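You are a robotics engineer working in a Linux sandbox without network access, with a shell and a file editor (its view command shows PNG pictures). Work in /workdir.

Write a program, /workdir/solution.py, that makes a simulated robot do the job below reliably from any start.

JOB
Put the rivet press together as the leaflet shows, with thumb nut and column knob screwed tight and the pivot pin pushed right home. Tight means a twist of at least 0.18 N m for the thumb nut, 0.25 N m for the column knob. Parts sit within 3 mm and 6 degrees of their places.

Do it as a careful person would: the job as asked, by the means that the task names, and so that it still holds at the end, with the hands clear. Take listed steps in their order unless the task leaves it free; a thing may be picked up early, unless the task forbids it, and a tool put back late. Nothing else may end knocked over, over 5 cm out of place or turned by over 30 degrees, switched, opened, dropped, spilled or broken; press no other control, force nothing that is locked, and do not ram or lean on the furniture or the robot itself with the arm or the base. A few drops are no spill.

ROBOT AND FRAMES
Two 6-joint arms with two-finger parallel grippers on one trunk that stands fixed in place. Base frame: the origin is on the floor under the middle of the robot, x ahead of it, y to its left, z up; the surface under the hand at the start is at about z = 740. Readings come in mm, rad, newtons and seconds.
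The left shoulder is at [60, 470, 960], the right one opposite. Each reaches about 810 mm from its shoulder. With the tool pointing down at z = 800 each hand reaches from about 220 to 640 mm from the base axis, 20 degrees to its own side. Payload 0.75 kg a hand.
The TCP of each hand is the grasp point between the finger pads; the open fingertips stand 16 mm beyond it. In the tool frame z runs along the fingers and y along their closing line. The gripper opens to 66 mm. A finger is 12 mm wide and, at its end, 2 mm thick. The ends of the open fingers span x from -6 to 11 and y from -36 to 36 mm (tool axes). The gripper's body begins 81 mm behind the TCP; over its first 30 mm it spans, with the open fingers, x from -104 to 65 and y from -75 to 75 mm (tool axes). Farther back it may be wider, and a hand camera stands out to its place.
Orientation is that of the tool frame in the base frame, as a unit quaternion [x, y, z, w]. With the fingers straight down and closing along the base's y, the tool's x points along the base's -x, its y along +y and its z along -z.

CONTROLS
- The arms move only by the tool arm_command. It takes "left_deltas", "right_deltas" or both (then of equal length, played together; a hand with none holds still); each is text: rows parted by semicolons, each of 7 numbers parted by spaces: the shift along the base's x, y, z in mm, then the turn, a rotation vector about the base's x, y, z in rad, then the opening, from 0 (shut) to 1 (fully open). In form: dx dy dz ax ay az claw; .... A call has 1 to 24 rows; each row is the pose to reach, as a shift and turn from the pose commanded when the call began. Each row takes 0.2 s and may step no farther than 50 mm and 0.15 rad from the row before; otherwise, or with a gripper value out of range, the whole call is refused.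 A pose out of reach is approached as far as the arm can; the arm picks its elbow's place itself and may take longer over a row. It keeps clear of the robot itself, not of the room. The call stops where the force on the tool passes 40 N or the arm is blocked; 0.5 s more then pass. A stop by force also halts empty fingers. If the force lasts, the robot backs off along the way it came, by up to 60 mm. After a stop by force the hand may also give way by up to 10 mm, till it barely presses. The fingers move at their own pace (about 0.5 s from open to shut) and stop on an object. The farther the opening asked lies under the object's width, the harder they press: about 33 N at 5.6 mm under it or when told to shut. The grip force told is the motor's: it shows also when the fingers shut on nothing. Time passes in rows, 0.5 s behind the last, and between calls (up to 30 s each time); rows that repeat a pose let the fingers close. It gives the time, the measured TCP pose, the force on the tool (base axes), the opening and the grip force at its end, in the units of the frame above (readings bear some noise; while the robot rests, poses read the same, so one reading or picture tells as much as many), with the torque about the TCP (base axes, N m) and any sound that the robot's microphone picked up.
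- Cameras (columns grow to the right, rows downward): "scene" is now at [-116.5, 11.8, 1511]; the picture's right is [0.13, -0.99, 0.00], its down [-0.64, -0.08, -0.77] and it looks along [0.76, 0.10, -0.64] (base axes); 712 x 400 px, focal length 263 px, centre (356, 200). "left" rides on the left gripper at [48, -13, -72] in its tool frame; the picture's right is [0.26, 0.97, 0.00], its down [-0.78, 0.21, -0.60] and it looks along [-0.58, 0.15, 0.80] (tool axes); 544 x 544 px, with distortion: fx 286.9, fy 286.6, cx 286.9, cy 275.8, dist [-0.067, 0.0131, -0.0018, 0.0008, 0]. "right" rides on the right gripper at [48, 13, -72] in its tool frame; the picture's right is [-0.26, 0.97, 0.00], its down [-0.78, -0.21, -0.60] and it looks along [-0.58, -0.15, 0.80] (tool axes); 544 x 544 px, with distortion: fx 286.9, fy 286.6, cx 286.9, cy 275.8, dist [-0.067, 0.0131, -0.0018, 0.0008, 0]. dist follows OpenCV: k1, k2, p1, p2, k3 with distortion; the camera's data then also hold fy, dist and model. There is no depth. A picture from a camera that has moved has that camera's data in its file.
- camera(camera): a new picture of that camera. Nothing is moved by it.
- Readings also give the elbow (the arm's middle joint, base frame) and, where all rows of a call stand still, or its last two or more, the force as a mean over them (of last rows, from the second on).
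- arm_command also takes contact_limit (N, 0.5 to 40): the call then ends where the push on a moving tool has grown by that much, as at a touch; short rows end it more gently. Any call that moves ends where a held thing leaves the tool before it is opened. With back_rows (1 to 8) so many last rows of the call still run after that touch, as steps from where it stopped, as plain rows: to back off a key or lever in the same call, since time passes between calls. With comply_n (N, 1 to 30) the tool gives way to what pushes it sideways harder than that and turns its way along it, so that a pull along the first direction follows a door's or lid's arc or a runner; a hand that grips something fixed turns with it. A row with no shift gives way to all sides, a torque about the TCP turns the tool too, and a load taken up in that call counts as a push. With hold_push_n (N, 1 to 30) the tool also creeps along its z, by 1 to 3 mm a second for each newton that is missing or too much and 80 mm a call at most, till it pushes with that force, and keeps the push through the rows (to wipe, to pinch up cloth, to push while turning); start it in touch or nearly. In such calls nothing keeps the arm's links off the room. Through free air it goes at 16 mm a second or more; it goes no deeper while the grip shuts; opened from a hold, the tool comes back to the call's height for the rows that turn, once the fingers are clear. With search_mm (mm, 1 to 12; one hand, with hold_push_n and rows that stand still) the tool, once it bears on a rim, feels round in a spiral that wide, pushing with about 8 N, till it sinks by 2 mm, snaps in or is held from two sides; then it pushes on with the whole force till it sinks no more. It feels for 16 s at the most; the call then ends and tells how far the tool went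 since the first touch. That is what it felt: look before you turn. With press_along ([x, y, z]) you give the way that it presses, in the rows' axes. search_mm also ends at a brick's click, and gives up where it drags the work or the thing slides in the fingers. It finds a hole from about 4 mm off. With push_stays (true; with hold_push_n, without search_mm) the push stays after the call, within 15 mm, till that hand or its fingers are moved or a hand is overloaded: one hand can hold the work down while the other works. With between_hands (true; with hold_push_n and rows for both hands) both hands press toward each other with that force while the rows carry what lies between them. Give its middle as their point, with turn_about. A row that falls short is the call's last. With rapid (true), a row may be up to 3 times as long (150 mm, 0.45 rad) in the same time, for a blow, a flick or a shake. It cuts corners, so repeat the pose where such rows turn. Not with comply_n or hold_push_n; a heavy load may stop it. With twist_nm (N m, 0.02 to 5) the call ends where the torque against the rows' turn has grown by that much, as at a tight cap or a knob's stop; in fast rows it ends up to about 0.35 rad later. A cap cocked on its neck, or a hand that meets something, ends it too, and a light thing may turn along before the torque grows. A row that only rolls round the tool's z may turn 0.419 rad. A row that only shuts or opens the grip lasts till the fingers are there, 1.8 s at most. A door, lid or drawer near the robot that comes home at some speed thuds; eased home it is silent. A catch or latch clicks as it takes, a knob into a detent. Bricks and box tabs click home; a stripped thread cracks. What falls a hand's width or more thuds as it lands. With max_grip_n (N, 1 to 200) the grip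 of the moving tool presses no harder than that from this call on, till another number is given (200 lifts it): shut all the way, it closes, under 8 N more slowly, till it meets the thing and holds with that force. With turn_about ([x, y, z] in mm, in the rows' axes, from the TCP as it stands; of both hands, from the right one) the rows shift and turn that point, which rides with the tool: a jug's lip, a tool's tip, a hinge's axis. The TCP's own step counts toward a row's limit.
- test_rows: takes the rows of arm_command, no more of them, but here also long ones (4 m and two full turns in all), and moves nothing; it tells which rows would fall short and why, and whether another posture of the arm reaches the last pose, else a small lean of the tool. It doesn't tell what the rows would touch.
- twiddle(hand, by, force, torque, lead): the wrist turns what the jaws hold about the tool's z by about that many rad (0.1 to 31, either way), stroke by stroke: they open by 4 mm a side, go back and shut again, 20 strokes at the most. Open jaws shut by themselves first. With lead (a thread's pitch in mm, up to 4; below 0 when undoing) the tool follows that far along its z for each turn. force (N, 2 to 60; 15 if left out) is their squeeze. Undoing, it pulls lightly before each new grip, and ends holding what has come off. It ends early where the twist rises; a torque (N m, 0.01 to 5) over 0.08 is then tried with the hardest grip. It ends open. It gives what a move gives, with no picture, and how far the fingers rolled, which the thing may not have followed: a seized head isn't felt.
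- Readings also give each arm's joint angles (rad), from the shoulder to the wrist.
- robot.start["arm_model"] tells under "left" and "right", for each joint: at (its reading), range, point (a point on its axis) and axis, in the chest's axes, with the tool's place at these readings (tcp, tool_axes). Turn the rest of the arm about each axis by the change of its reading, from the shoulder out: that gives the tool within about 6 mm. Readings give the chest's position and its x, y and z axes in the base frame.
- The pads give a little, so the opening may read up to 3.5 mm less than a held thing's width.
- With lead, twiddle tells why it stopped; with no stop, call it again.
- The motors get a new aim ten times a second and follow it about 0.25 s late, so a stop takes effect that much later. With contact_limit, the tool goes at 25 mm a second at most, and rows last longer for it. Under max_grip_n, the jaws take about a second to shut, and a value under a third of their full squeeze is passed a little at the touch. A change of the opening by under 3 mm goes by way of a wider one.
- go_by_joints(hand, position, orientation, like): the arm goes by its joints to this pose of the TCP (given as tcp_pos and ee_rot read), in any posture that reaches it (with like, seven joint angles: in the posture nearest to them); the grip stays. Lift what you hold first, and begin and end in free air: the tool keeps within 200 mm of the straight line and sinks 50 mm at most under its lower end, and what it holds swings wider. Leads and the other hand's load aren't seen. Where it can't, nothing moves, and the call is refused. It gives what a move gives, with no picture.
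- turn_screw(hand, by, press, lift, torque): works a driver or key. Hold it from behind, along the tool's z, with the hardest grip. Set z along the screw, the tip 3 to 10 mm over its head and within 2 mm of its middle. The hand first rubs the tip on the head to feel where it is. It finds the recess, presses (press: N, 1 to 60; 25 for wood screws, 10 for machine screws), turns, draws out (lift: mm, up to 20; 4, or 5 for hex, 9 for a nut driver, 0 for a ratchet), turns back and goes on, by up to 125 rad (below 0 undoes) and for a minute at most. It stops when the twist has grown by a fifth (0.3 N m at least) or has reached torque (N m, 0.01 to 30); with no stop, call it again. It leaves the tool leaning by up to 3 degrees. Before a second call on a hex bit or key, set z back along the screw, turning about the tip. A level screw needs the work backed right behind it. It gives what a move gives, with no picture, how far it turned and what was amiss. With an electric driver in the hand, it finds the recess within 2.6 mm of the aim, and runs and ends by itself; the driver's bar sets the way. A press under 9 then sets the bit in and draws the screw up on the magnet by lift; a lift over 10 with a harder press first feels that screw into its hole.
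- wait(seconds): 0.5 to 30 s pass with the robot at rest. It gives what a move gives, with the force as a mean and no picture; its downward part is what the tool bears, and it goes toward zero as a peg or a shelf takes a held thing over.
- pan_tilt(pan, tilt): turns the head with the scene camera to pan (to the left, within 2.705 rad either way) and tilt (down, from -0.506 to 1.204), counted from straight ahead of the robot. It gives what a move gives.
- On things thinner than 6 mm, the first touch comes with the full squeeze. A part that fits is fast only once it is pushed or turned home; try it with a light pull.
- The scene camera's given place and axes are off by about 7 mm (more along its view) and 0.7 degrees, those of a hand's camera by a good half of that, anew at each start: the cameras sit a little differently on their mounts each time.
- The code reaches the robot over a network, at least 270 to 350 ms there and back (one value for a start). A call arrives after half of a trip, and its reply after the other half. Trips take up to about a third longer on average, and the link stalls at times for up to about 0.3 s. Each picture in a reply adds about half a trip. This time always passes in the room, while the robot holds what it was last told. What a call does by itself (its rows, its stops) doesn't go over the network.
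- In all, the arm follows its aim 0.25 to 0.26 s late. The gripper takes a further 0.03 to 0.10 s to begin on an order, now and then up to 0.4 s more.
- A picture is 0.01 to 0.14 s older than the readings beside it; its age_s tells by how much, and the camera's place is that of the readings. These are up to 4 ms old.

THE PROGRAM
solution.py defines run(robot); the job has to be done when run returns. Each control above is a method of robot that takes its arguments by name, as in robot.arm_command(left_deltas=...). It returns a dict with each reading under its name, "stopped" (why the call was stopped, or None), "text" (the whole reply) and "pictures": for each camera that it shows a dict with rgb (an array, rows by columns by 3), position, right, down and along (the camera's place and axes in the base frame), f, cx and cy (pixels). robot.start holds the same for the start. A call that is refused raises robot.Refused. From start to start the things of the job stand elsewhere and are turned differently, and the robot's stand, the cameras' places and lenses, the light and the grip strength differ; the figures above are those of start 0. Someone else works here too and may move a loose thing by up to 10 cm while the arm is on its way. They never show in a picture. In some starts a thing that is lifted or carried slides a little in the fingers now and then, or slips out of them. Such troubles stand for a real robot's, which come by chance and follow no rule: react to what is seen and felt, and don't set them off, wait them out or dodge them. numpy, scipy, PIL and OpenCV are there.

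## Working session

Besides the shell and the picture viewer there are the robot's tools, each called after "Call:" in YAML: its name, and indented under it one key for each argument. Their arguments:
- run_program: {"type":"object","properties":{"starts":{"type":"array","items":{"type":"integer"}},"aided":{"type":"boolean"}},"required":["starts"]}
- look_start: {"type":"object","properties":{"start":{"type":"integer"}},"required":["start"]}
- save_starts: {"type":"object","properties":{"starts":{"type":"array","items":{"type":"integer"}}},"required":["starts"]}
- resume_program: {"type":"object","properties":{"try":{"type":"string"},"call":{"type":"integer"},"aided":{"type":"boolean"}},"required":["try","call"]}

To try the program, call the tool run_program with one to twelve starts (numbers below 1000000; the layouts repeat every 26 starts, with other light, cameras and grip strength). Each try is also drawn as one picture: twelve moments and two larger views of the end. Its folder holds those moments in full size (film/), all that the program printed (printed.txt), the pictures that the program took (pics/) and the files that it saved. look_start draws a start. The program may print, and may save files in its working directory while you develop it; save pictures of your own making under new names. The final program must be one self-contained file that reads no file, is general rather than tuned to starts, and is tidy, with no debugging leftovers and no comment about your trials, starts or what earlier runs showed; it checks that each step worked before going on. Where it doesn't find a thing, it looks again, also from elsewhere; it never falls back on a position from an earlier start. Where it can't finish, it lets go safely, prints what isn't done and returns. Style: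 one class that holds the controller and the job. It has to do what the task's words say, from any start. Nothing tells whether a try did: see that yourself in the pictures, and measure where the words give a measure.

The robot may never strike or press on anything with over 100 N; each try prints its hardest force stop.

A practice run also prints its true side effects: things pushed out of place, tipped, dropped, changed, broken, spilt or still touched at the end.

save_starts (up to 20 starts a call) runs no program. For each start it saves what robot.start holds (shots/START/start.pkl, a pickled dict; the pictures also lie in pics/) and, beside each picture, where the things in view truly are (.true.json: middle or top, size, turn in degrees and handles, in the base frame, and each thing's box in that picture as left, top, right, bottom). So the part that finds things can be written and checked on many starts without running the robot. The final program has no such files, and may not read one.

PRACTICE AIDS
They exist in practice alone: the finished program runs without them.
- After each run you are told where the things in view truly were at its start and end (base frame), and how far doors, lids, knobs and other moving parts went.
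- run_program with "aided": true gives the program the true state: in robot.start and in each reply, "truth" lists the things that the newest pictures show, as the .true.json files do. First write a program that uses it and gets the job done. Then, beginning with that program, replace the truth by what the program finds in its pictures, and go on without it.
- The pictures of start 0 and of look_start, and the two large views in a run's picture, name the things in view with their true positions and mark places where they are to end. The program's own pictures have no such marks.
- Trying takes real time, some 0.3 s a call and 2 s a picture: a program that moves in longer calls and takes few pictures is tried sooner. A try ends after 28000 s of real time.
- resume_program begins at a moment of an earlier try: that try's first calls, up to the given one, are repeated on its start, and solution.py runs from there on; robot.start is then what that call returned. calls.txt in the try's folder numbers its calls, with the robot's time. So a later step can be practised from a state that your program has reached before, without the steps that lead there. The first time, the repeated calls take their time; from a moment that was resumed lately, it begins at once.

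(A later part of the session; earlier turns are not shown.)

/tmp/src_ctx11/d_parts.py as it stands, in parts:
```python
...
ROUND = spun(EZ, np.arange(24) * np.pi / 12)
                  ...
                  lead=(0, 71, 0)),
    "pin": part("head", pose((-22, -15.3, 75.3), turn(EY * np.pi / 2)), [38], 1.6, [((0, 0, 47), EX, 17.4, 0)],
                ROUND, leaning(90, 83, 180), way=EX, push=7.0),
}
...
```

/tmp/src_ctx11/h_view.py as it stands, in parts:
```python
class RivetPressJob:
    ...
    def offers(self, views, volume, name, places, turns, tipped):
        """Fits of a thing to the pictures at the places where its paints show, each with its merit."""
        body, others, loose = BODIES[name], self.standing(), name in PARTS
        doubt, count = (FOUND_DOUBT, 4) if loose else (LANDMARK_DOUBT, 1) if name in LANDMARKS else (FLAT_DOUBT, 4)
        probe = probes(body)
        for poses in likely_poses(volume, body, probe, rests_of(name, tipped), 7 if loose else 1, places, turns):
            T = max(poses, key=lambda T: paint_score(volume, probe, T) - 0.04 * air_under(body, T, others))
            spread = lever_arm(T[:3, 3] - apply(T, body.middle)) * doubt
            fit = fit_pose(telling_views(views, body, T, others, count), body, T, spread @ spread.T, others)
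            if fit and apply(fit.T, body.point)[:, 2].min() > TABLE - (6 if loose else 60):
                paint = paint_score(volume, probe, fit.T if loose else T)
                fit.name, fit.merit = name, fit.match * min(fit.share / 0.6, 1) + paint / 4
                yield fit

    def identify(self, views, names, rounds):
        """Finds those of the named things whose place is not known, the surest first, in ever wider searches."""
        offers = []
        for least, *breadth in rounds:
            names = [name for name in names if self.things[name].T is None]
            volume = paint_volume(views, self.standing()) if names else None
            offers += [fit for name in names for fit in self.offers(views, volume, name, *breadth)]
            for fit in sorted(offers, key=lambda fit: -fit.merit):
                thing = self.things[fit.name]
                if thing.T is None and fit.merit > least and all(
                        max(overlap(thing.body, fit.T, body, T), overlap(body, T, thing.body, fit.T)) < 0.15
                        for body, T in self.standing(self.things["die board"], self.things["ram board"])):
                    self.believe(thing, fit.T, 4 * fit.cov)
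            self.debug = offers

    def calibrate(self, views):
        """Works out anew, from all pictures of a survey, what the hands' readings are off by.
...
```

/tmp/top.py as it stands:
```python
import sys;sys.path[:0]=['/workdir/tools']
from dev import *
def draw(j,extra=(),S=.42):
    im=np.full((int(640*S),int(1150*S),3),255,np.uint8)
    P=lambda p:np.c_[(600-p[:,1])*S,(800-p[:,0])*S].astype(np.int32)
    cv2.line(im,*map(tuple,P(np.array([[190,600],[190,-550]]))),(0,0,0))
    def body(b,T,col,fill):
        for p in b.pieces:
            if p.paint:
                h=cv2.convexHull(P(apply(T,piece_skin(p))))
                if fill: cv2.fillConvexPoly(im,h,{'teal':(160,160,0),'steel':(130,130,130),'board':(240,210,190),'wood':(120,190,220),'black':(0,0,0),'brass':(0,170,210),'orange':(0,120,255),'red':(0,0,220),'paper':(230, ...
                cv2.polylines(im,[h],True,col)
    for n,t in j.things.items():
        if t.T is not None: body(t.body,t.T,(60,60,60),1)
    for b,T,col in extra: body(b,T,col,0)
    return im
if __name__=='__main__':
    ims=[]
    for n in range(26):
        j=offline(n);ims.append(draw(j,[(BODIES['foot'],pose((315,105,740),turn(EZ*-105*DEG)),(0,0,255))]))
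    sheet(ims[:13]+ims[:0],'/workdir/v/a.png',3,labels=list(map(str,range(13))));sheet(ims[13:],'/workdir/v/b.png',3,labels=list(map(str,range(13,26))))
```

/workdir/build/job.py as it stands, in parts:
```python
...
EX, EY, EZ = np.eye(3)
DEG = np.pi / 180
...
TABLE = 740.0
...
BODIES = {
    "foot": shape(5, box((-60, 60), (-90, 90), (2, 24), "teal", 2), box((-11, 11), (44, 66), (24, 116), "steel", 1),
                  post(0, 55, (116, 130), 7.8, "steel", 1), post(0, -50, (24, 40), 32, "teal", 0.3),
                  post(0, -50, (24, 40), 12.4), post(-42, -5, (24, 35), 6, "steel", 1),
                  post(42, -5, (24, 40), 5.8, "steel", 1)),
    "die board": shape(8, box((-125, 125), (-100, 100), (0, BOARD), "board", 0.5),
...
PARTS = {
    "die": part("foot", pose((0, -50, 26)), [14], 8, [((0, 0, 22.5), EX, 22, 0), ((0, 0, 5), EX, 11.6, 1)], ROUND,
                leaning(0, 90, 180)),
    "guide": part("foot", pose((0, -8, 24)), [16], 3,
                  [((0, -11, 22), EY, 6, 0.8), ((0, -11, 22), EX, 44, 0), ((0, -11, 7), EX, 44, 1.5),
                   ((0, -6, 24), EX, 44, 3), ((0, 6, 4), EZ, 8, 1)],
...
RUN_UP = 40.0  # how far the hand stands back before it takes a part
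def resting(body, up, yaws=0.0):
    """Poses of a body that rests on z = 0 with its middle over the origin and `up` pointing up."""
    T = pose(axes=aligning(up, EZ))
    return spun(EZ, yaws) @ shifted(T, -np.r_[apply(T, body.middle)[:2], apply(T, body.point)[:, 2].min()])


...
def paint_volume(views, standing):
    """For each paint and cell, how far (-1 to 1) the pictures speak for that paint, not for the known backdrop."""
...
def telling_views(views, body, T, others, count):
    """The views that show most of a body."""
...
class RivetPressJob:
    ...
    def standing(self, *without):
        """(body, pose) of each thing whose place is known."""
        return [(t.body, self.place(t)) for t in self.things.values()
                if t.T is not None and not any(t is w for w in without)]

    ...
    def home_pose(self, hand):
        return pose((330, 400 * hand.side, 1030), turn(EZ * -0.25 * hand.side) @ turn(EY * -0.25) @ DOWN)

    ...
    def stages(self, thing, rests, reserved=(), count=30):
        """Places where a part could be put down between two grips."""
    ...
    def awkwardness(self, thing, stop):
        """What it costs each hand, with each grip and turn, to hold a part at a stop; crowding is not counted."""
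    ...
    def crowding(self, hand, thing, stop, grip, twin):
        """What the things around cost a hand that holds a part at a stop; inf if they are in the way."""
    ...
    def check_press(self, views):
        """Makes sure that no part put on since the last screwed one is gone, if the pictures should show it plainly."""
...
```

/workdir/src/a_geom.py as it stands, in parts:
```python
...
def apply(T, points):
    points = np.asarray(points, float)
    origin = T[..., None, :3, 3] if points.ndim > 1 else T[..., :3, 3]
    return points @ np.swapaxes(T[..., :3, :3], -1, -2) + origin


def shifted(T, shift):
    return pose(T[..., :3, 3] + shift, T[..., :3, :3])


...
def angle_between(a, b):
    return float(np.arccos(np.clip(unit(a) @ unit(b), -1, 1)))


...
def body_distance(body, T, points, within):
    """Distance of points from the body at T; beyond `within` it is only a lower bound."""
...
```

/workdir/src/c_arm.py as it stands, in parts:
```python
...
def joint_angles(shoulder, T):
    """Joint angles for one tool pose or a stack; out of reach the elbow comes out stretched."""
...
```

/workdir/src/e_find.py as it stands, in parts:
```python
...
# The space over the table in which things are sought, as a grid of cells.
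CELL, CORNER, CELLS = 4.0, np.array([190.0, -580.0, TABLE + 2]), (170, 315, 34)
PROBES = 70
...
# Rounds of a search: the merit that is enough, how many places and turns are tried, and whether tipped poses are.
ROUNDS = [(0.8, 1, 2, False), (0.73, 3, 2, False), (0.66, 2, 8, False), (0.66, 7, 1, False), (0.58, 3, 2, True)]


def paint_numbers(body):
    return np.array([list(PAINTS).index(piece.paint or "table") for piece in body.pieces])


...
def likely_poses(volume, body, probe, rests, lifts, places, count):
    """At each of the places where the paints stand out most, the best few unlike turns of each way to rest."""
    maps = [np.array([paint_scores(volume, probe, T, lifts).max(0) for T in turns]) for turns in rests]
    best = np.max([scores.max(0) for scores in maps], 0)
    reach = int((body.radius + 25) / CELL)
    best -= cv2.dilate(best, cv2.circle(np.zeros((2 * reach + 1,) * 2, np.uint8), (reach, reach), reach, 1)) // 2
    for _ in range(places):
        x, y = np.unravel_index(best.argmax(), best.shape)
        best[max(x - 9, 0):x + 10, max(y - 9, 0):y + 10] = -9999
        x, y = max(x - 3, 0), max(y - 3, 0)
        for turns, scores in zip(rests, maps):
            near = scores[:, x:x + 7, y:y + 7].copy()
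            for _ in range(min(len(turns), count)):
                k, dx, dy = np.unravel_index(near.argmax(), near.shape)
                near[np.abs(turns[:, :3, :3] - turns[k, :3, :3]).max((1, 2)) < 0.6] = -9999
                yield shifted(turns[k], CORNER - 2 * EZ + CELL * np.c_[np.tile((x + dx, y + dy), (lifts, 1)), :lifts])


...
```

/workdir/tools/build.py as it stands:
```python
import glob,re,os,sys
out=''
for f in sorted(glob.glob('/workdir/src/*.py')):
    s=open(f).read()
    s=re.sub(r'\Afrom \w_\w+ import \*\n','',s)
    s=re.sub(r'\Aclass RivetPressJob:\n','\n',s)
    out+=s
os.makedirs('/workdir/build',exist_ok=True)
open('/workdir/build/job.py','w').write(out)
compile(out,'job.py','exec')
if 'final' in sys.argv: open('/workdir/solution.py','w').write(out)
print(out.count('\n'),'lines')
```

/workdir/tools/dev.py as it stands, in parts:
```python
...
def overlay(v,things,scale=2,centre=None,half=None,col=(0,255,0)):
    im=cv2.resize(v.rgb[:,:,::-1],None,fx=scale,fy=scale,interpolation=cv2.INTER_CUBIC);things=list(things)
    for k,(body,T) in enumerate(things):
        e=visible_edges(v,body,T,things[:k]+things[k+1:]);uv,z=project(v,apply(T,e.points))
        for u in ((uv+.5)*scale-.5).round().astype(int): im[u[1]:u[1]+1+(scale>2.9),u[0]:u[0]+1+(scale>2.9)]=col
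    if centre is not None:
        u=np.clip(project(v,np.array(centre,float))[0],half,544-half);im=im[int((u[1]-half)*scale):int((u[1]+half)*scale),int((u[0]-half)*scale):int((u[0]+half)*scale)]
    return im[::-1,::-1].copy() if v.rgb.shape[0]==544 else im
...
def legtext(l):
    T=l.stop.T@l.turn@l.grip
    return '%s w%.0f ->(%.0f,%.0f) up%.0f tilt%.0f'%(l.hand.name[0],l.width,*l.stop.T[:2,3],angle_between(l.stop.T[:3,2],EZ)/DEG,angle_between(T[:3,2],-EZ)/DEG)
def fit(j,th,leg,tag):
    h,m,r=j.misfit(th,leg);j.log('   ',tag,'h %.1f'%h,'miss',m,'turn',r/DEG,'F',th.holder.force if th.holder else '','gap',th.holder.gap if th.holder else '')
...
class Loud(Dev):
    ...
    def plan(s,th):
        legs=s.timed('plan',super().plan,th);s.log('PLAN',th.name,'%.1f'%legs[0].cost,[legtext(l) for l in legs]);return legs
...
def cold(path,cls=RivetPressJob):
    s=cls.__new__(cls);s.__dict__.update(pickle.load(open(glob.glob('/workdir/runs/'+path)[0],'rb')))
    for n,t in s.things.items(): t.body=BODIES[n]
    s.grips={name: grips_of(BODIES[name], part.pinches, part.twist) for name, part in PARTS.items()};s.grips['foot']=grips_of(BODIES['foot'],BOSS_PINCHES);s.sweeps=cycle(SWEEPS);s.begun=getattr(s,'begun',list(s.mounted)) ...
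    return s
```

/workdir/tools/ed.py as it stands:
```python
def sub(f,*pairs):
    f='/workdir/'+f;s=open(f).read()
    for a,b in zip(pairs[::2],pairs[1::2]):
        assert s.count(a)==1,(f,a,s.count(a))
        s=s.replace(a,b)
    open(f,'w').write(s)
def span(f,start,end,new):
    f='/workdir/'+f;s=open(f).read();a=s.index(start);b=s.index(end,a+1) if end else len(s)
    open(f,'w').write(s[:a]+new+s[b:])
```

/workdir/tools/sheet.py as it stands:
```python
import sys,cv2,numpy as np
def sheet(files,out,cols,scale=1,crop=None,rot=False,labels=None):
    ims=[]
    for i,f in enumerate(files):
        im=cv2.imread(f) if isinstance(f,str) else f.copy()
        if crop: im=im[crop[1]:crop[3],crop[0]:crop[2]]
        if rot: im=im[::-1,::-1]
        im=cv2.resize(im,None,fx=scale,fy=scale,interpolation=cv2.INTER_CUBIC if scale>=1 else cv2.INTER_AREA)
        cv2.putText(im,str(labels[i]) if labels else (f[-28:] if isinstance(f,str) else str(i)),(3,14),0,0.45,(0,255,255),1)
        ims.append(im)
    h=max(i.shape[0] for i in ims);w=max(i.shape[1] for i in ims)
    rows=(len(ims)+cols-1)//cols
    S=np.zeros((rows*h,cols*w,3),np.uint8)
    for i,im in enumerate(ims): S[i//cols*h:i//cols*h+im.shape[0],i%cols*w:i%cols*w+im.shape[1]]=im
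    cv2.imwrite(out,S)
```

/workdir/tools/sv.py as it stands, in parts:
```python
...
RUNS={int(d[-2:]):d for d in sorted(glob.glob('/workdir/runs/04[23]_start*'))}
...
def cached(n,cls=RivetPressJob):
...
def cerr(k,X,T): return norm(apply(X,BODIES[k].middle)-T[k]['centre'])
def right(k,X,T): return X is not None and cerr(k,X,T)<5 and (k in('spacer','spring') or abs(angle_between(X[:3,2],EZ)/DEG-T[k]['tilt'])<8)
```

View /workdir/v/a.png

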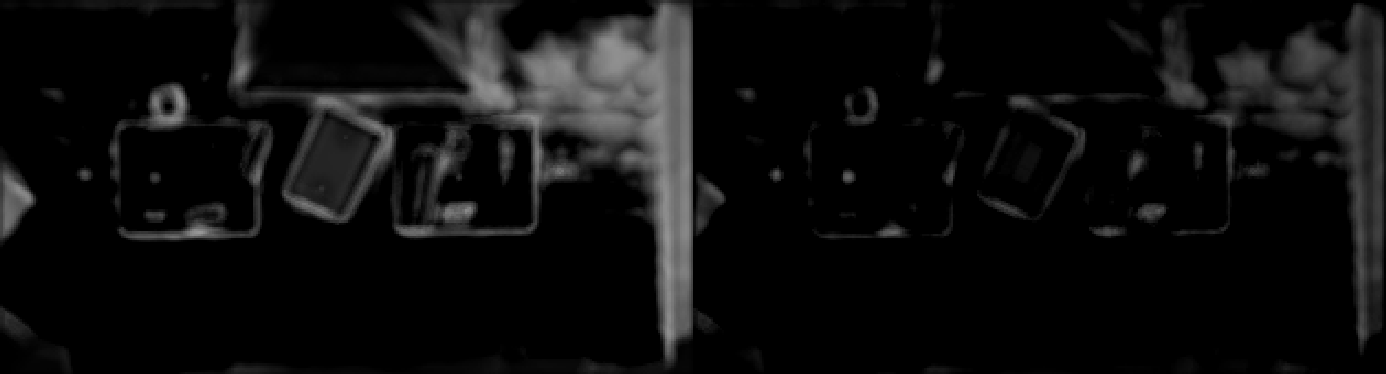

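```bash
cd /workdir; cat /tmp/d1.py | head -30; ls -lt /tmp/*.py | head -40 | awk '{print $9}' | tr '\n' ' '; grep -l "identify\|survey" /tmp/*.py tools/*.py
```

```text
import sys;sys.path[:0]=['/workdir/tools','/tmp']
from dev import *
from top import draw
def detected(n):
    j=RivetPressJob(Fake(n))
    if os.path.exists('/tmp/pt%d.pkl'%n):
        for k,X in pickle.load(open('/tmp/pt%d.pkl'%n,'rb')).items():
            if X is not None: j.believe(j.things[k],X,np.eye(6)*1e-4)
    T=alltruth(n)
    for k in T:
        if j.things[k].T is None: P=truepose(k,T);j.believe(j.things[k],oddpose(k,T) if P is None else P,np.eye(6)*1e-4)
    for h in j.hands: h.read=j.home_pose(h);h.q=joint_angles(h.shoulder,h.read)
    return j
if __name__=='__main__':
  ims=[];labs=[];part=int(sys.argv[1])
  for n in range(26+13*part,39+13*part):
    j=detected(n);t0=time.time();legs,crowd=j.drag_way();t1=time.time()
    ex=[(BODIES['foot'],T,(0,0,255) if h.side>0 else (255,0,0)) for h,l in legs for T in l[5::5]]
    ims.append(draw(j,ex));labs.append(str(n-26))
    for t in crowd: t.T=None
    try: g,L=j.drag_grip(legs);gs='tilt %.0f off %.0f n%s'%(angle_between(g[:3,2],-EZ)/DEG,np.arcsin(g[0,1])/DEG,[len(l) for l in L])
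    except Setback as e: gs=str(e)
    print(n-26,'%.1f %.1fs'%(t1-t0,time.time()-t1),'cost %.1f'%j.debug[0],j.debug[1],[h.name[0]+'(%.0f,%.0f,%.0f)'%(*apply(l[-1],BOSS)[:2],np.arctan2(l[-1][1,0],l[-1][0,0])/DEG) for h,l in legs],'mis %.2f'%misplacement(*on_plan(legs[-1][1][-1])),[t.name for t in crowd],gs,flush=True)
  sheet(ims,'/workdir/v/%s.png'%'ab'[part],3,labels=labs)
/tmp/s2.py /tmp/s1.py /tmp/z2.py /tmp/e1.py /tmp/w1.py /tmp/z1.py /tmp/q12.py /tmp/r1.py /tmp/p2.py /tmp/e2.py /tmp/q11.py /tmp/q10.py /tmp/q9.py /tmp/q8.py /tmp/q7.py /tmp/q6.py /tmp/q5.py /tmp/q4.py /tmp/q3.py /tmp/q2.py /tmp/q1.py /tmp/c1.py /tmp/i1.py /tmp/g1.py /tmp/p1.py /tmp/p3.py /tmp/d2.py /tmp/d1.py /tmp/top.py /tmp/f6.py /tmp/f7.py /tmp/f2.py /tmp/f5.py /tmp/f4.py /tmp/f3.py /tmp/f1.py /tmp/col2.py /tmp/lf.py /tmp/mos.py /tmp/col.py /tmp/f2.py
/tmp/f3.py
/tmp/f4.py
/tmp/f6.py
/tmp/i1.py
/tmp/q8.py
tools/dev.py
```

```bash
cd /workdir; cat /tmp/i1.py; echo ----; cat /tmp/f6.py; echo ---; cat /tmp/f2.py | head -30
```

```text
import sys;sys.path[:0]=['/workdir/tools']
from dev import *
def views_of(run,j,a,b):
    V=[]
    for f in sorted(glob.glob('/workdir/runs/%s/views/*.pkl'%run)):
        n=int(f[-8:-4])
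        if a<=n<=b: v=loadview(f);v.n=n;v.hand=j.hands[v.d['hand']=='right'];V.append(v)
    for h in j.hands: h.table_tint=table_tint([v for v in V if v.hand is h])
    return V
if __name__=='__main__':
    run,cp,a,b=sys.argv[1:5];j=cold(run+'/cp_%s.pkl'%cp);V=views_of(run,j,int(a),int(b));names=[x.replace('_',' ') for x in sys.argv[5:]] or list(PARTS)
    for n in names: j.things[n].T=None
    t=time.time();j.identify(V,names,ROUNDS);print(time.time()-t)
    for f in sorted(j.debug,key=lambda f:-f.merit)[:int(os.environ.get('N',14))]:
        if f.name==os.environ.get('W',f.name): print(f.name,'%.2f match %.2f share %.2f'%(f.merit,f.match,f.share),apply(f.T,BODIES[f.name].middle),'tilt %.0f'%(angle_between(f.T[:3,2],EZ)/DEG),'*'*(j.things[f.name].T is f.T or (j.things[f.name].T is not None and np.allclose(j.things[f.name].T,f.T))))
----
import sys;sys.path[:0]=['/workdir/tools']
from sv import *
np.set_printoptions(precision=2)
class J(RivetPressJob):
    def offers(s,views,volume,name,*b):
        s.rd[name]=s.rd.get(name,0)+1
        return super().offers(views,volume,name,*b)
for n in (list(RUNS)[int(sys.argv[1])::2] if len(sys.argv)==2 else map(int,sys.argv[2:])):
    j,views,T=cached(n,J);t0=time.time();j.rd={}
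    j.calibrate(views)
    a=np.array([complex(*T[k]['centre'][:2]) for k in LANDMARKS])
    j.identify(views,list(PARTS),[(.8,1,2,0),(.77,3,2,0),(.75,7,1,0),(.68,2,8,0),(.58,3,2,1)])
    rest=[]
    for k in PARTS:
        if j.things[k].T is None or j.rd[k]>3:
            f=max([f for f in j.debug if f.name==k],key=lambda f:f.merit);rest.append('%s%s(t%.0f) r%d %.2f/%.2f e%.0f %s'%('MISSING '*(j.things[k].T is None),k,T[k]['tilt'],j.rd[k],f.match,f.merit,cerr(k,f.T,T),right(k,f.T,T)))
    print(n,'%.0fs'%(time.time()-t0),[(k,'WRONG',round(cerr(k,j.things[k].T,T)),round(angle_between(j.things[k].T[:3,2],EZ)/DEG),T[k]['tilt']) for k in PARTS if j.things[k].T is not None and not right(k,j.things[k].T,T)],rest,flush=True)
    pickle.dump({k:t.T for k,t in j.things.items()},open('/tmp/pt%d.pkl'%n,'wb'))
---
import sys;sys.path[:0]=['/workdir/tools']
from sv import *
np.set_printoptions(precision=2)
for n in list(RUNS)[int(sys.argv[1])::2]:
    t0=time.time();j,views,T=taped(n)
    for h in j.hands: h.table_tint=table_tint([v for v in views if v.hand is h])
    o=[]
    for _ in range(2):
        j.debug=[];j.identify(views,LANDMARKS,[(.6,3,2,False)]);o.append([round(max(f.merit for f in j.debug if f.name==k),2) for k in LANDMARKS if any(f.name==k for f in j.debug)]);j.calibrate(views);o.append(difference(j.things['foot'].T,truepose('foot',T))[:2])
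    j.identify(views,['leaflet'],[(.4,3,2,False)]);lf=max(j.debug,key=lambda f:f.merit)
    print(n,'%.0fs'%(time.time()-t0),*o,*['%s %s'%(k[:3],d6(difference(j.things[k].T,truepose(k,T)))) if j.things[k].T is not None else 'NONE' for k in LANDMARKS[1:]],'leaf %.2f %.2f'%(lf.match,lf.merit),lf.T[:2,3].round(),flush=True)
    pickle.dump(([v.T for v in views],{k:t.T for k,t in j.things.items()},[(h.error,h.table_tint) for h in j.hands],j.cov),open('/tmp/lm%d.pkl'%n,'wb'))
```

```bash
cd /workdir; cat > /tmp/e2.py <<'EOF'
import sys;sys.path[:0]=['/workdir/tools']
from ed import *
sub('src/e_find.py','(170, 315, 34)','(170, 305, 34)',
'''ROUNDS = [(0.8, 1, 2, False), (0.73, 3, 2, False), (0.66, 2, 8, False), (0.66, 7, 1, False), (0.58, 3, 2, True)]''',
'''ROUNDS = [(0.8, 1, 2, False), (0.73, 3, 2, False), (0.66, 2, 8, False), (0.66, 7, 1, False), (0.75, 24, 1, False),
          (0.58, 3, 2, True)]''',
'''    best -= cv2.dilate(best, cv2.circle(np.zeros((2 * reach + 1,) * 2, np.uint8), (reach, reach), reach, 1)) // 2
''','''    ring = cv2.circle(np.zeros((2 * reach + 1,) * 2, np.uint8), (reach, reach), reach, 1)
    best -= cv2.dilate(best, ring).clip(0) // 2
''')
sub('src/h_view.py','''            if fit and apply(fit.T, body.point)[:, 2].min() > TABLE - (6 if loose else 60):
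''','''            if fit and apply(fit.T, body.point)[:, 2].min() > TABLE - (6 if loose else 60) and in_range(fit.T):
''','''            offers += [fit for name in names for fit in self.offers(views, volume, name, *breadth)]
''','''            offers += [fit for name in names for fit in self.offers(views, volume, name, *breadth)
                       if fit.merit > least - 0.09]
''')
sub('src/e_find.py','''def paint_numbers(body):''','''def in_range(T):
    """Whether a place is over the part of the table that is searched."""
    return all(np.abs((T[:2, 3] - CORNER[:2]) / CELL / CELLS[:2] - 0.5) < 0.5)


def paint_numbers(body):''')
EOF
python3 /tmp/e2.py; python3 tools/build.py
cat > /tmp/f8.py <<'EOF'
import sys;sys.path[:0]=['/workdir/tools']
from sv import *
np.set_printoptions(precision=2)
class J(RivetPressJob):
    def offers(s,views,volume,name,*b):
        s.rd[name]=s.rd.get(name,0)+1
        return super().offers(views,volume,name,*b)
for n in (list(RUNS)[int(sys.argv[1])::2] if len(sys.argv)==2 else map(int,sys.argv[2:])):
    j,views,T=cached(n,J);t0=time.time();j.rd={}
    j.calibrate(views)
    j.identify(views,list(PARTS),ROUNDS)
    rest=[]
    for k in PARTS:
        if j.things[k].T is None: rest.append('MISSING %s t%d'%(k,T[k]['tilt']))
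        elif j.rd[k]>2:
            f=max([f for f in j.debug if f.name==k],key=lambda f:f.merit);rest.append('%s(t%.0f) r%d %.2f'%(k,T[k]['tilt'],j.rd[k],f.merit))
    print(n,'%.0fs'%(time.time()-t0),[(k,'WRONG',round(cerr(k,j.things[k].T,T)),round(angle_between(j.things[k].T[:3,2],EZ)/DEG),T[k]['tilt']) for k in PARTS if j.things[k].T is not None and not right(k,j.things[k].T,T)],rest,flush=True)
EOF
(python3 /tmp/f8.py 0 > /tmp/f8a.txt 2>&1 &  python3 /tmp/f8.py 1 > /tmp/f8b.txt 2>&1; wait); sort -n /tmp/f8a.txt /tmp/f8b.txt | cut -c1-200
```

```text
2373 lines
26 41s [] ['thumb nut(t0) r4 0.83']
27 40s [] ['spacer(t0) r3 0.72', 'knob(t90) r3 0.96']
28 30s [] []
29 29s [] []
30 27s [] []
31 30s [] []
32 63s [] ['MISSING spacer t16']
33 21s [] []
34 26s [] []
35 27s [] []
36 25s [] []
37 34s [] ['ram(t0) r3 0.87']
38 44s [] ['ram(t0) r4 0.87']
39 27s [] []
40 28s [] []
41 26s [] []
42 30s [] []
43 36s [] ['spacer(t90) r3 0.68']
44 30s [] []
45 49s [] ['knob(t74) r3 0.98', 'ram(t0) r4 0.81', 'pin(t90) r3 0.86']
46 36s [] ['spacer(t90) r3 0.69']
48 32s [] ['spacer(t0) r3 0.72']
49 63s [] ['spacer(t0) r6 0.59']
50 28s [] []
```

```bash
cd /workdir; grep -h "FOUND" runs/045_start58/out.txt | cut -c1-150; cat > /tmp/f9.py <<'EOF'
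import sys;sys.path[:0]=['/workdir/tools']
from sv import *
np.set_printoptions(precision=1)
n=int(sys.argv[1]);k='spacer'
j,views,T=cached(n,RivetPressJob);j.calibrate(views);j.identify(views,[x for x in PARTS if x!=k],ROUNDS[:3]);print(T[k]['centre'],T[k]['tilt'],T[k]['yaw'])
vol=paint_volume(views,j.standing());ims=[]
for r in ROUNDS:
    F=sorted(j.offers(views,vol,k,*r[1:]),key=lambda f:-f.merit)
    for f in F[:2]: print(r[0],apply(f.T,BODIES[k].middle),'tilt %.0f merit %.2f match %.2f share %.2f'%(angle_between(f.T[:3,2],EZ)/DEG,f.merit,f.match,f.share))
f=F[0]
for v in telling_views(views,BODIES[k],f.T,j.standing(),5): ims.append(overlay(v,[(BODIES[k],f.T)]+j.standing(),2.5,apply(f.T,BODIES[k].middle),55))
sheet(ims,'/workdir/v/%s.png'%sys.argv[2],5)
EOF
python3 /tmp/f9.py 32 a > /tmp/a.txt & python3 /tmp/f9.py 49 b >/tmp/b.txt; wait; cat /tmp/a.txt /tmp/b.txt; python3 -c "
import cv2,numpy as np
cv2.imwrite('/workdir/v/a.png',np.vstack([cv2.imread('/workdir/v/%s.png'%k) for k in 'ab']))"
```

```text
  39    86 FOUND die:7 guide:8 thumb:9 space:10 head:8 knob:9 sprin:9 ram:8 lever:8 pin:8
 138   325 FOUND 
[np.float64(677.4064234088839), np.float64(222.18742119069728), 776.0] 16 109.0
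0.8 [ 466.8 -554.2  769. ] tilt 9 merit 0.23 match 0.10 share 1.00
0.73 [ 489.4 -554.7  770.1] tilt 10 merit 0.27 match 0.14 share 1.00
0.73 [ 490.6 -554.7  769.8] tilt 10 merit 0.24 match 0.11 share 1.00
0.66 [ 489.6 -556.3  758.5] tilt 91 merit 0.33 match 0.20 share 1.00
0.66 [ 483.4 -570.3  757.6] tilt 89 merit 0.32 match 0.20 share 1.00
0.66 [ 672.9 -554.1  773.3] tilt 10 merit 0.28 match 0.15 share 1.00
0.66 [ 489.4 -554.7  770.1] tilt 10 merit 0.27 match 0.14 share 1.00
0.75 [ 762.2 -161.   762. ] tilt 89 merit 0.37 match 0.32 share 0.81
0.75 [ 808.  -554.1  772.3] tilt 10 merit 0.34 match 0.24 share 1.00
0.58 [521.4 626.6 775.1] tilt 139 merit 0.39 match 0.33 share 1.00
0.58 [518.  621.4 776.5] tilt 17 merit 0.30 match 0.28 share 1.00
[np.float64(324.08337447043124), np.float64(258.36312723062485), 772.0] 0 119.0
0.8 [323.5 258.3 772.4] tilt 0 merit 0.58 match 0.50 share 1.00
0.8 [323.6 257.9 772.5] tilt 1 merit 0.57 match 0.50 share 1.00
0.73 [323.5 258.3 772.4] tilt 0 merit 0.58 match 0.50 share 1.00
0.73 [323.6 257.9 772.5] tilt 1 merit 0.57 match 0.50 share 1.00
0.66 [323.5 258.6 772.4] tilt 0 merit 0.59 match 0.51 share 1.00
0.66 [323.5 258.3 772.4] tilt 0 merit 0.59 match 0.50 share 1.00
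0.66 [323.5 258.3 772.4] tilt 0 merit 0.58 match 0.50 share 1.00
0.66 [522.3 557.6 773.1] tilt 12 merit 0.40 match 0.29 share 1.00
0.75 [323.5 258.3 772.4] tilt 0 merit 0.58 match 0.50 share 1.00
0.75 [488.8 583.5 777.8] tilt 7 merit 0.43 match 0.33 share 1.00
0.58 [323.5 258.6 772.4] tilt 0 merit 0.59 match 0.51 share 1.00
0.58 [323.9 256.7 772.5] tilt 3 merit 0.58 match 0.50 share 1.00
```

View /workdir/v/a.png

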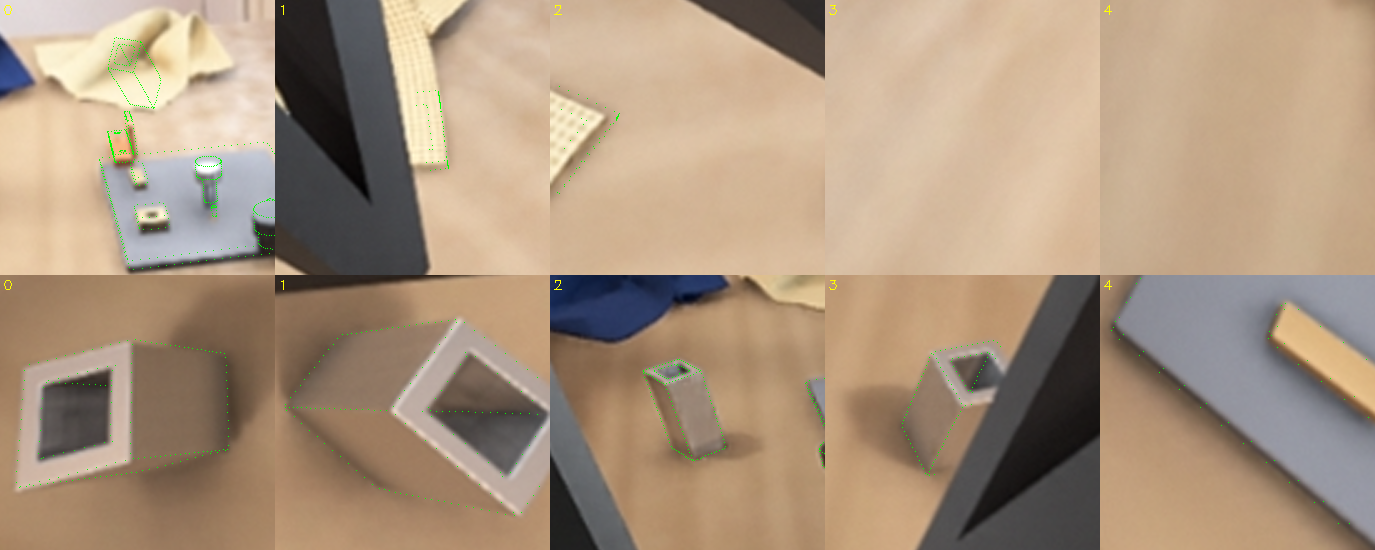

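```bash
cd /workdir; cat > /tmp/e2.py <<'EOF'
import sys;sys.path[:0]=['/workdir/tools']
from ed import *
span('src/e_find.py','def in_range(T):','def paint_numbers(body):','')
sub('src/e_find.py','(170, 305, 34)','(170, 310, 34)','(0.58, 3, 2, True)','(0.56, 3, 2, True)','(0.75, 24, 1, False)','(0.75, 30, 1, False)',
'''    """At each of the places where the paints stand out most, the best few unlike turns of each way to rest."""
''','''    """At each of the places where the paints stand out most, the best few unlike turns of each way to rest.

    The cluttered ends of the table count only in a wide search.
    """
''','''    best -= cv2.dilate(best, ring).clip(0) // 2
''','''    best -= cv2.dilate(best, ring).clip(0) // 2
    if places < 10:
        best[:, :15] = best[:, -15:] = -9999
''')
sub('src/h_view.py',' and in_range(fit.T):',':','least - 0.09','least - 0.1')
EOF
python3 /tmp/e2.py; python3 tools/build.py
(python3 /tmp/f8.py 32 49 43 27 > /tmp/f8a.txt 2>&1 &  (python3 /tmp/i1.py 046_start67 sb107 0 38 spring | head -3; grep -E "FOUND|SETBACK" runs/046_start76/out.txt | head -4 | cut -c1-150;  ls runs/046_start76/cp*) > /tmp/f8b.txt 2>&1; wait); cat /tmp/f8a.txt /tmp/f8b.txt | cut -c1-200
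```

```text
2373 lines
49 66s [] ['spacer(t0) r6 0.59']
43 36s [] ['spacer(t90) r3 0.68']
27 49s [] ['spacer(t0) r3 0.72', 'knob(t90) r3 0.96']
25.605162858963013
spring 0.80 match 0.68 share 1.00 [ 705.3 -216.4  754.9] tilt 1 *
spring 0.63 match 0.59 share 0.70 [549.8 524.8 755.8] tilt 9 
  39    87 FOUND die:4 guide:2 thumb:3 space:4 head:2 knob:3 sprin:1 ram:3 lever:4 pin:2
 302   637 FOUND 
 304   646 SETBACK the die is not where it should be @ ['advance', 'install', 'pick', 'take_hold', 'sighted']
 341   732 FOUND die:NONE
runs/046_start76/cp_sb1047.pkl
runs/046_start76/cp_sb304.pkl
runs/046_start76/cp_sb411.pkl
runs/046_start76/cp_sb517.pkl
runs/046_start76/cp_sb623.pkl
runs/046_start76/cp_sb729.pkl
runs/046_start76/cp_sb835.pkl
runs/046_start76/cp_sb941.pkl
runs/046_start76/cp_survey302.pkl
runs/046_start76/cp_survey39.pkl
```

```bash
cd /workdir; (python3 /tmp/f8.py x 32 > /tmp/f8a.txt 2>&1 &  (for r in "305 341" "342 376" "377 411"; do python3 /tmp/i1.py 046_start76 sb411 $r die | head -3; done) > /tmp/f8b.txt 2>&1; wait); cat /tmp/f8a.txt /tmp/f8b.txt | cut -c1-200
```

```text
32 51s [] ['spacer(t16) r3 0.69']
53.79001259803772
die 0.73 match 0.74 share 0.71 [ 522.7 -374.4  751.8] tilt 4 
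die 0.70 match 0.74 share 0.72 [ 522.8 -374.3  752. ] tilt 5 
53.05886960029602
die 0.74 match 0.56 share 1.00 [418.1 630.2 750.9] tilt 100 *
die 0.63 match 0.68 share 0.79 [ 520.8 -372.7  753.5] tilt 13 
54.012269735336304
die 0.73 match 0.60 share 1.00 [417.4 628.  749.7] tilt 89 *
die 0.66 match 0.54 share 1.00 [419.8 622.6 752.3] tilt 155 
```

```bash
cd /workdir
grep -E "SETBACK|PUT|UNLOAD|PLAN" runs/046_start71/out.txt | tail -8 | cut -c1-170; ls runs/046_start71/cp_sb* runs/045_start55/cp_sb* runs/045_start62/cp_sb*; cat > /tmp/s3.py <<'EOF'
import sys;sys.path[:0]=['/workdir/tools']
from dev import *
for cp in ('046_start71/cp_lever_done.pkl','046_start64/cp_lever_done.pkl','046_start67/cp_lever_done.pkl'):
    j=cold(cp);th=j.things['pin'];print(cp,j.things['foot'].T[:2,3])
    for h in j.hands: h.read=j.home_pose(h);h.q=joint_angles(h.shoulder,h.read)
    foot=j.things['foot'].T
    for spot,yaw in ((apply(foot,(90,-10,0)),0),(apply(foot,(100,30,0)),2),((330,-330*np.sign(foot[1,3])*-1,0),4)):
        for up in PARTS['pin'].rests[1:]:
            th.T=shifted(resting(th.body,up,yaw),(*spot[:2],740));t=time.time()
            try: L=j.plan(th);print('  ',np.round(spot[:2]),round(angle_between(up,EZ)/DEG),'%.1f'%L[0].cost,[legtext(l) for l in L],'%.0fs'%(time.time()-t))
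            except Setback as e: print('  ',np.round(spot[:2]),round(angle_between(up,EZ)/DEG),e)
EOF
python3 /tmp/s3.py
```

```text
 628  1308 SETBACK there is no clear way for the right hand @ ['advance', 'install', 'screw_on', 'take_hold', 'travel']
 628  1308 SETBACK there is no clear way for the right hand @ ['advance', 'install', 'screw_on', 'take_hold', 'travel']
 628  1308 SETBACK there is no clear way for the right hand @ ['advance', 'install', 'screw_on', 'take_hold', 'travel']
 628  1308 SETBACK there is no clear way for the right hand @ ['advance', 'install', 'screw_on', 'take_hold', 'travel']
 628  1308 SETBACK there is no clear way for the right hand @ ['advance', 'install', 'screw_on', 'take_hold', 'travel']
 628  1308 SETBACK there is no clear way for the right hand @ ['advance', 'install', 'screw_on', 'take_hold', 'travel']
 628  1308 SETBACK there is no clear way for the right hand @ ['advance', 'install', 'screw_on', 'take_hold', 'travel']
 628  1308 SETBACK there is no clear way for the right hand @ ['advance', 'install', 'screw_on', 'take_hold', 'travel']
runs/045_start55/cp_sb1172.pkl
runs/045_start55/cp_sb1440.pkl
runs/045_start55/cp_sb1455.pkl
runs/045_start55/cp_sb164.pkl
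runs/045_start55/cp_sb851.pkl
runs/045_start55/cp_sb98.pkl
runs/045_start62/cp_sb1194.pkl
runs/045_start62/cp_sb1230.pkl
runs/045_start62/cp_sb665.pkl
runs/045_start62/cp_sb87.pkl
runs/045_start62/cp_sb925.pkl
runs/045_start62/cp_sb945.pkl
runs/045_start62/cp_sb954.pkl
runs/046_start71/cp_sb272.pkl
runs/046_start71/cp_sb273.pkl
runs/046_start71/cp_sb606.pkl
runs/046_start71/cp_sb628.pkl
046_start71/cp_lever_done.pkl [ 321.3 -103.5]
   [ 352. -189.] 83 14.2 ['r w17 ->(332,-252) up90 tilt30', 'r w17 ->(300,-90) up90 tilt56'] 10s
   [ 352. -189.] 180 no grip brings the pin to its place
   [ 392. -180.] 83 6.2 ['r w17 ->(300,-90) up90 tilt56'] 1s
   [ 392. -180.] 180 no grip brings the pin to its place
   [ 330. -330.] 83 6.2 ['r w17 ->(300,-90) up90 tilt40'] 0s
   [ 330. -330.] 180 no grip brings the pin to its place
046_start64/cp_lever_done.pkl [ 322.9 -112.9]
   [ 346. -200.] 83 no grip brings the pin to its place
   [ 346. -200.] 180 no grip brings the pin to its place
   [ 387. -195.] 83 6.2 ['r w17 ->(303,-99) up90 tilt63'] 1s
   [ 387. -195.] 180 no grip brings the pin to its place
   [ 330. -330.] 83 6.3 ['r w17 ->(303,-99) up90 tilt40'] 1s
   [ 330. -330.] 180 no grip brings the pin to its place
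046_start67/cp_lever_done.pkl [327.8 123.9]
   [299.  38.] 83 no grip brings the pin to its place
   [299.  38.] 180 no grip brings the pin to its place
   [336.  20.] 83 6.3 ['r w17 ->(320,149) up90 tilt69'] 1s
   [336.  20.] 180 no grip brings the pin to its place
   [330. 330.] 83 6.3 ['l w17 ->(320,149) up90 tilt68'] 0s
   [330. 330.] 180 no grip brings the pin to its place
```

```bash
cd /workdir; cat > /tmp/s4.py <<'EOF'
import sys;sys.path[:0]=['/workdir/tools']
from dev import *
j=cold('046_start64/cp_lever_done.pkl');th=j.things['pin']
for h in j.hands: h.read=j.home_pose(h);h.q=joint_angles(h.shoulder,h.read)
foot=j.things['foot'].T
for spot,up in ((apply(foot,(90,-10,0)),1),((330,-330),2)):
    th.T=shifted(resting(th.body,PARTS['pin'].rests[up],0),(*spot[:2],740))
    st=Record(T=th.T,way=RUN_UP*EZ,reserved=None);c=j.awkwardness(th,st);G=j.grips['pin']
    print(th.T[:3,2],np.isfinite(c).sum(),body_distance(BODIES['foot'],foot,apply(th.T,th.body.skin),50).min())
    ok=[(k,g,t) for k,g,t in zip(*np.nonzero(np.isfinite(c))) if np.isfinite(j.crowding(j.hands[k],th,st,g,t))]
    print(len(ok),sorted({round(angle_between(G.T[g][:3,2],-EZ)/DEG) for k,g,t in ok}))
    for s in j.stages(th,PARTS['pin'].rests[1:2],count=2)[:24:3]:
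        c2=j.awkwardness(th,s);print('  stage',s.T[:2,3].round(),sorted({round(angle_between(G.T[g][:3,2],-EZ)/DEG) for k,g,t in zip(*np.nonzero(np.isfinite(c2))) if np.isfinite(j.crowding(j.hands[k],th,s,g,t))}))
EOF
python3 /tmp/s4.py
```

```text
[-1.   0.   0.1] 180 12.197929227280795
0 []
  stage [522.   0.] [60]
  stage [495.  27.] [30, 40, 50, 60, 70, 110, 120, 130]
  stage [468.   0.] [120]
  stage [495. -27.] [40, 50, 60, 70, 110, 120, 130]
  stage [347.  50.] [70, 80, 90, 100, 110, 120]
  stage [320.  77.] [70, 80, 90, 100, 110, 120, 130]
  stage [293.  50.] [50, 60, 70, 80, 90, 100, 110]
  stage [320.  23.] [30, 40, 50, 60, 70, 80, 90, 100, 110]
[-0.  0. -1.] 206 136.45427957624634
132 [170, 180]
  stage [522.   0.] [60]
  stage [495.  27.] [30, 40, 50, 60, 70, 110, 120, 130]
  stage [468.   0.] [120]
  stage [495. -27.] [40, 50, 60, 70, 110, 120, 130]
  stage [347.  50.] [70, 80, 90, 100, 110, 120]
  stage [320.  77.] [70, 80, 90, 100, 110, 120, 130]
  stage [293.  50.] [50, 60, 70, 80, 90, 100, 110]
  stage [320.  23.] [30, 40, 50, 60, 70, 80, 90, 100, 110]
```

```bash
cd /workdir; python3 - <<'EOF'
import sys;sys.path[:0]=['/workdir/tools']
from ed import *
sub('src/d_parts.py','''[38], 1.6, [((0, 0, 47), EX, 17.4, 0)],
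                ROUND, leaning''','''[38], 1.6,
                [((0, 0, 47), EX, 17.4, 0), ((0, 0, 28), EX, 7.8, 2)], ROUND, leaning''')
EOF
python3 tools/build.py; python3 /tmp/s3.py
```

```text
2373 lines
046_start71/cp_lever_done.pkl [ 321.3 -103.5]
   [ 352. -189.] 83 14.2 ['r w17 ->(332,-252) up90 tilt30', 'r w17 ->(300,-90) up90 tilt56'] 11s
   [ 352. -189.] 180 14.7 ['r w8 ->(332,-327) up90 tilt40', 'r w17 ->(300,-90) up90 tilt40'] 11s
   [ 392. -180.] 83 6.2 ['r w17 ->(300,-90) up90 tilt56'] 1s
   [ 392. -180.] 180 14.8 ['r w8 ->(332,-327) up90 tilt40', 'r w17 ->(300,-90) up90 tilt40'] 12s
   [ 330. -330.] 83 6.2 ['r w17 ->(300,-90) up90 tilt40'] 1s
   [ 330. -330.] 180 15.0 ['r w8 ->(332,-327) up90 tilt40', 'r w17 ->(300,-90) up90 tilt40'] 12s
046_start64/cp_lever_done.pkl [ 322.9 -112.9]
   [ 346. -200.] 83 no grip brings the pin to its place
   [ 346. -200.] 180 14.8 ['r w8 ->(306,-327) up90 tilt30', 'r w17 ->(303,-99) up90 tilt40'] 11s
   [ 387. -195.] 83 6.2 ['r w17 ->(303,-99) up90 tilt63'] 1s
   [ 387. -195.] 180 15.1 ['r w8 ->(370,-373) up90 tilt40', 'r w17 ->(303,-99) up90 tilt40'] 10s
   [ 330. -330.] 83 6.3 ['r w17 ->(303,-99) up90 tilt40'] 1s
   [ 330. -330.] 180 15.1 ['r w8 ->(306,-327) up90 tilt30', 'r w17 ->(303,-99) up90 tilt40'] 9s
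046_start67/cp_lever_done.pkl [327.8 123.9]
   [299.  38.] 83 no grip brings the pin to its place
   [299.  38.] 180 no grip brings the pin to its place
   [336.  20.] 83 6.3 ['r w17 ->(320,149) up90 tilt69'] 1s
   [336.  20.] 180 no grip brings the pin to its place
   [330. 330.] 83 6.3 ['l w17 ->(320,149) up90 tilt68'] 0s
   [330. 330.] 180 15.1 ['l w8 ->(306,327) up90 tilt30', 'l w17 ->(320,149) up90 tilt68'] 15s
```

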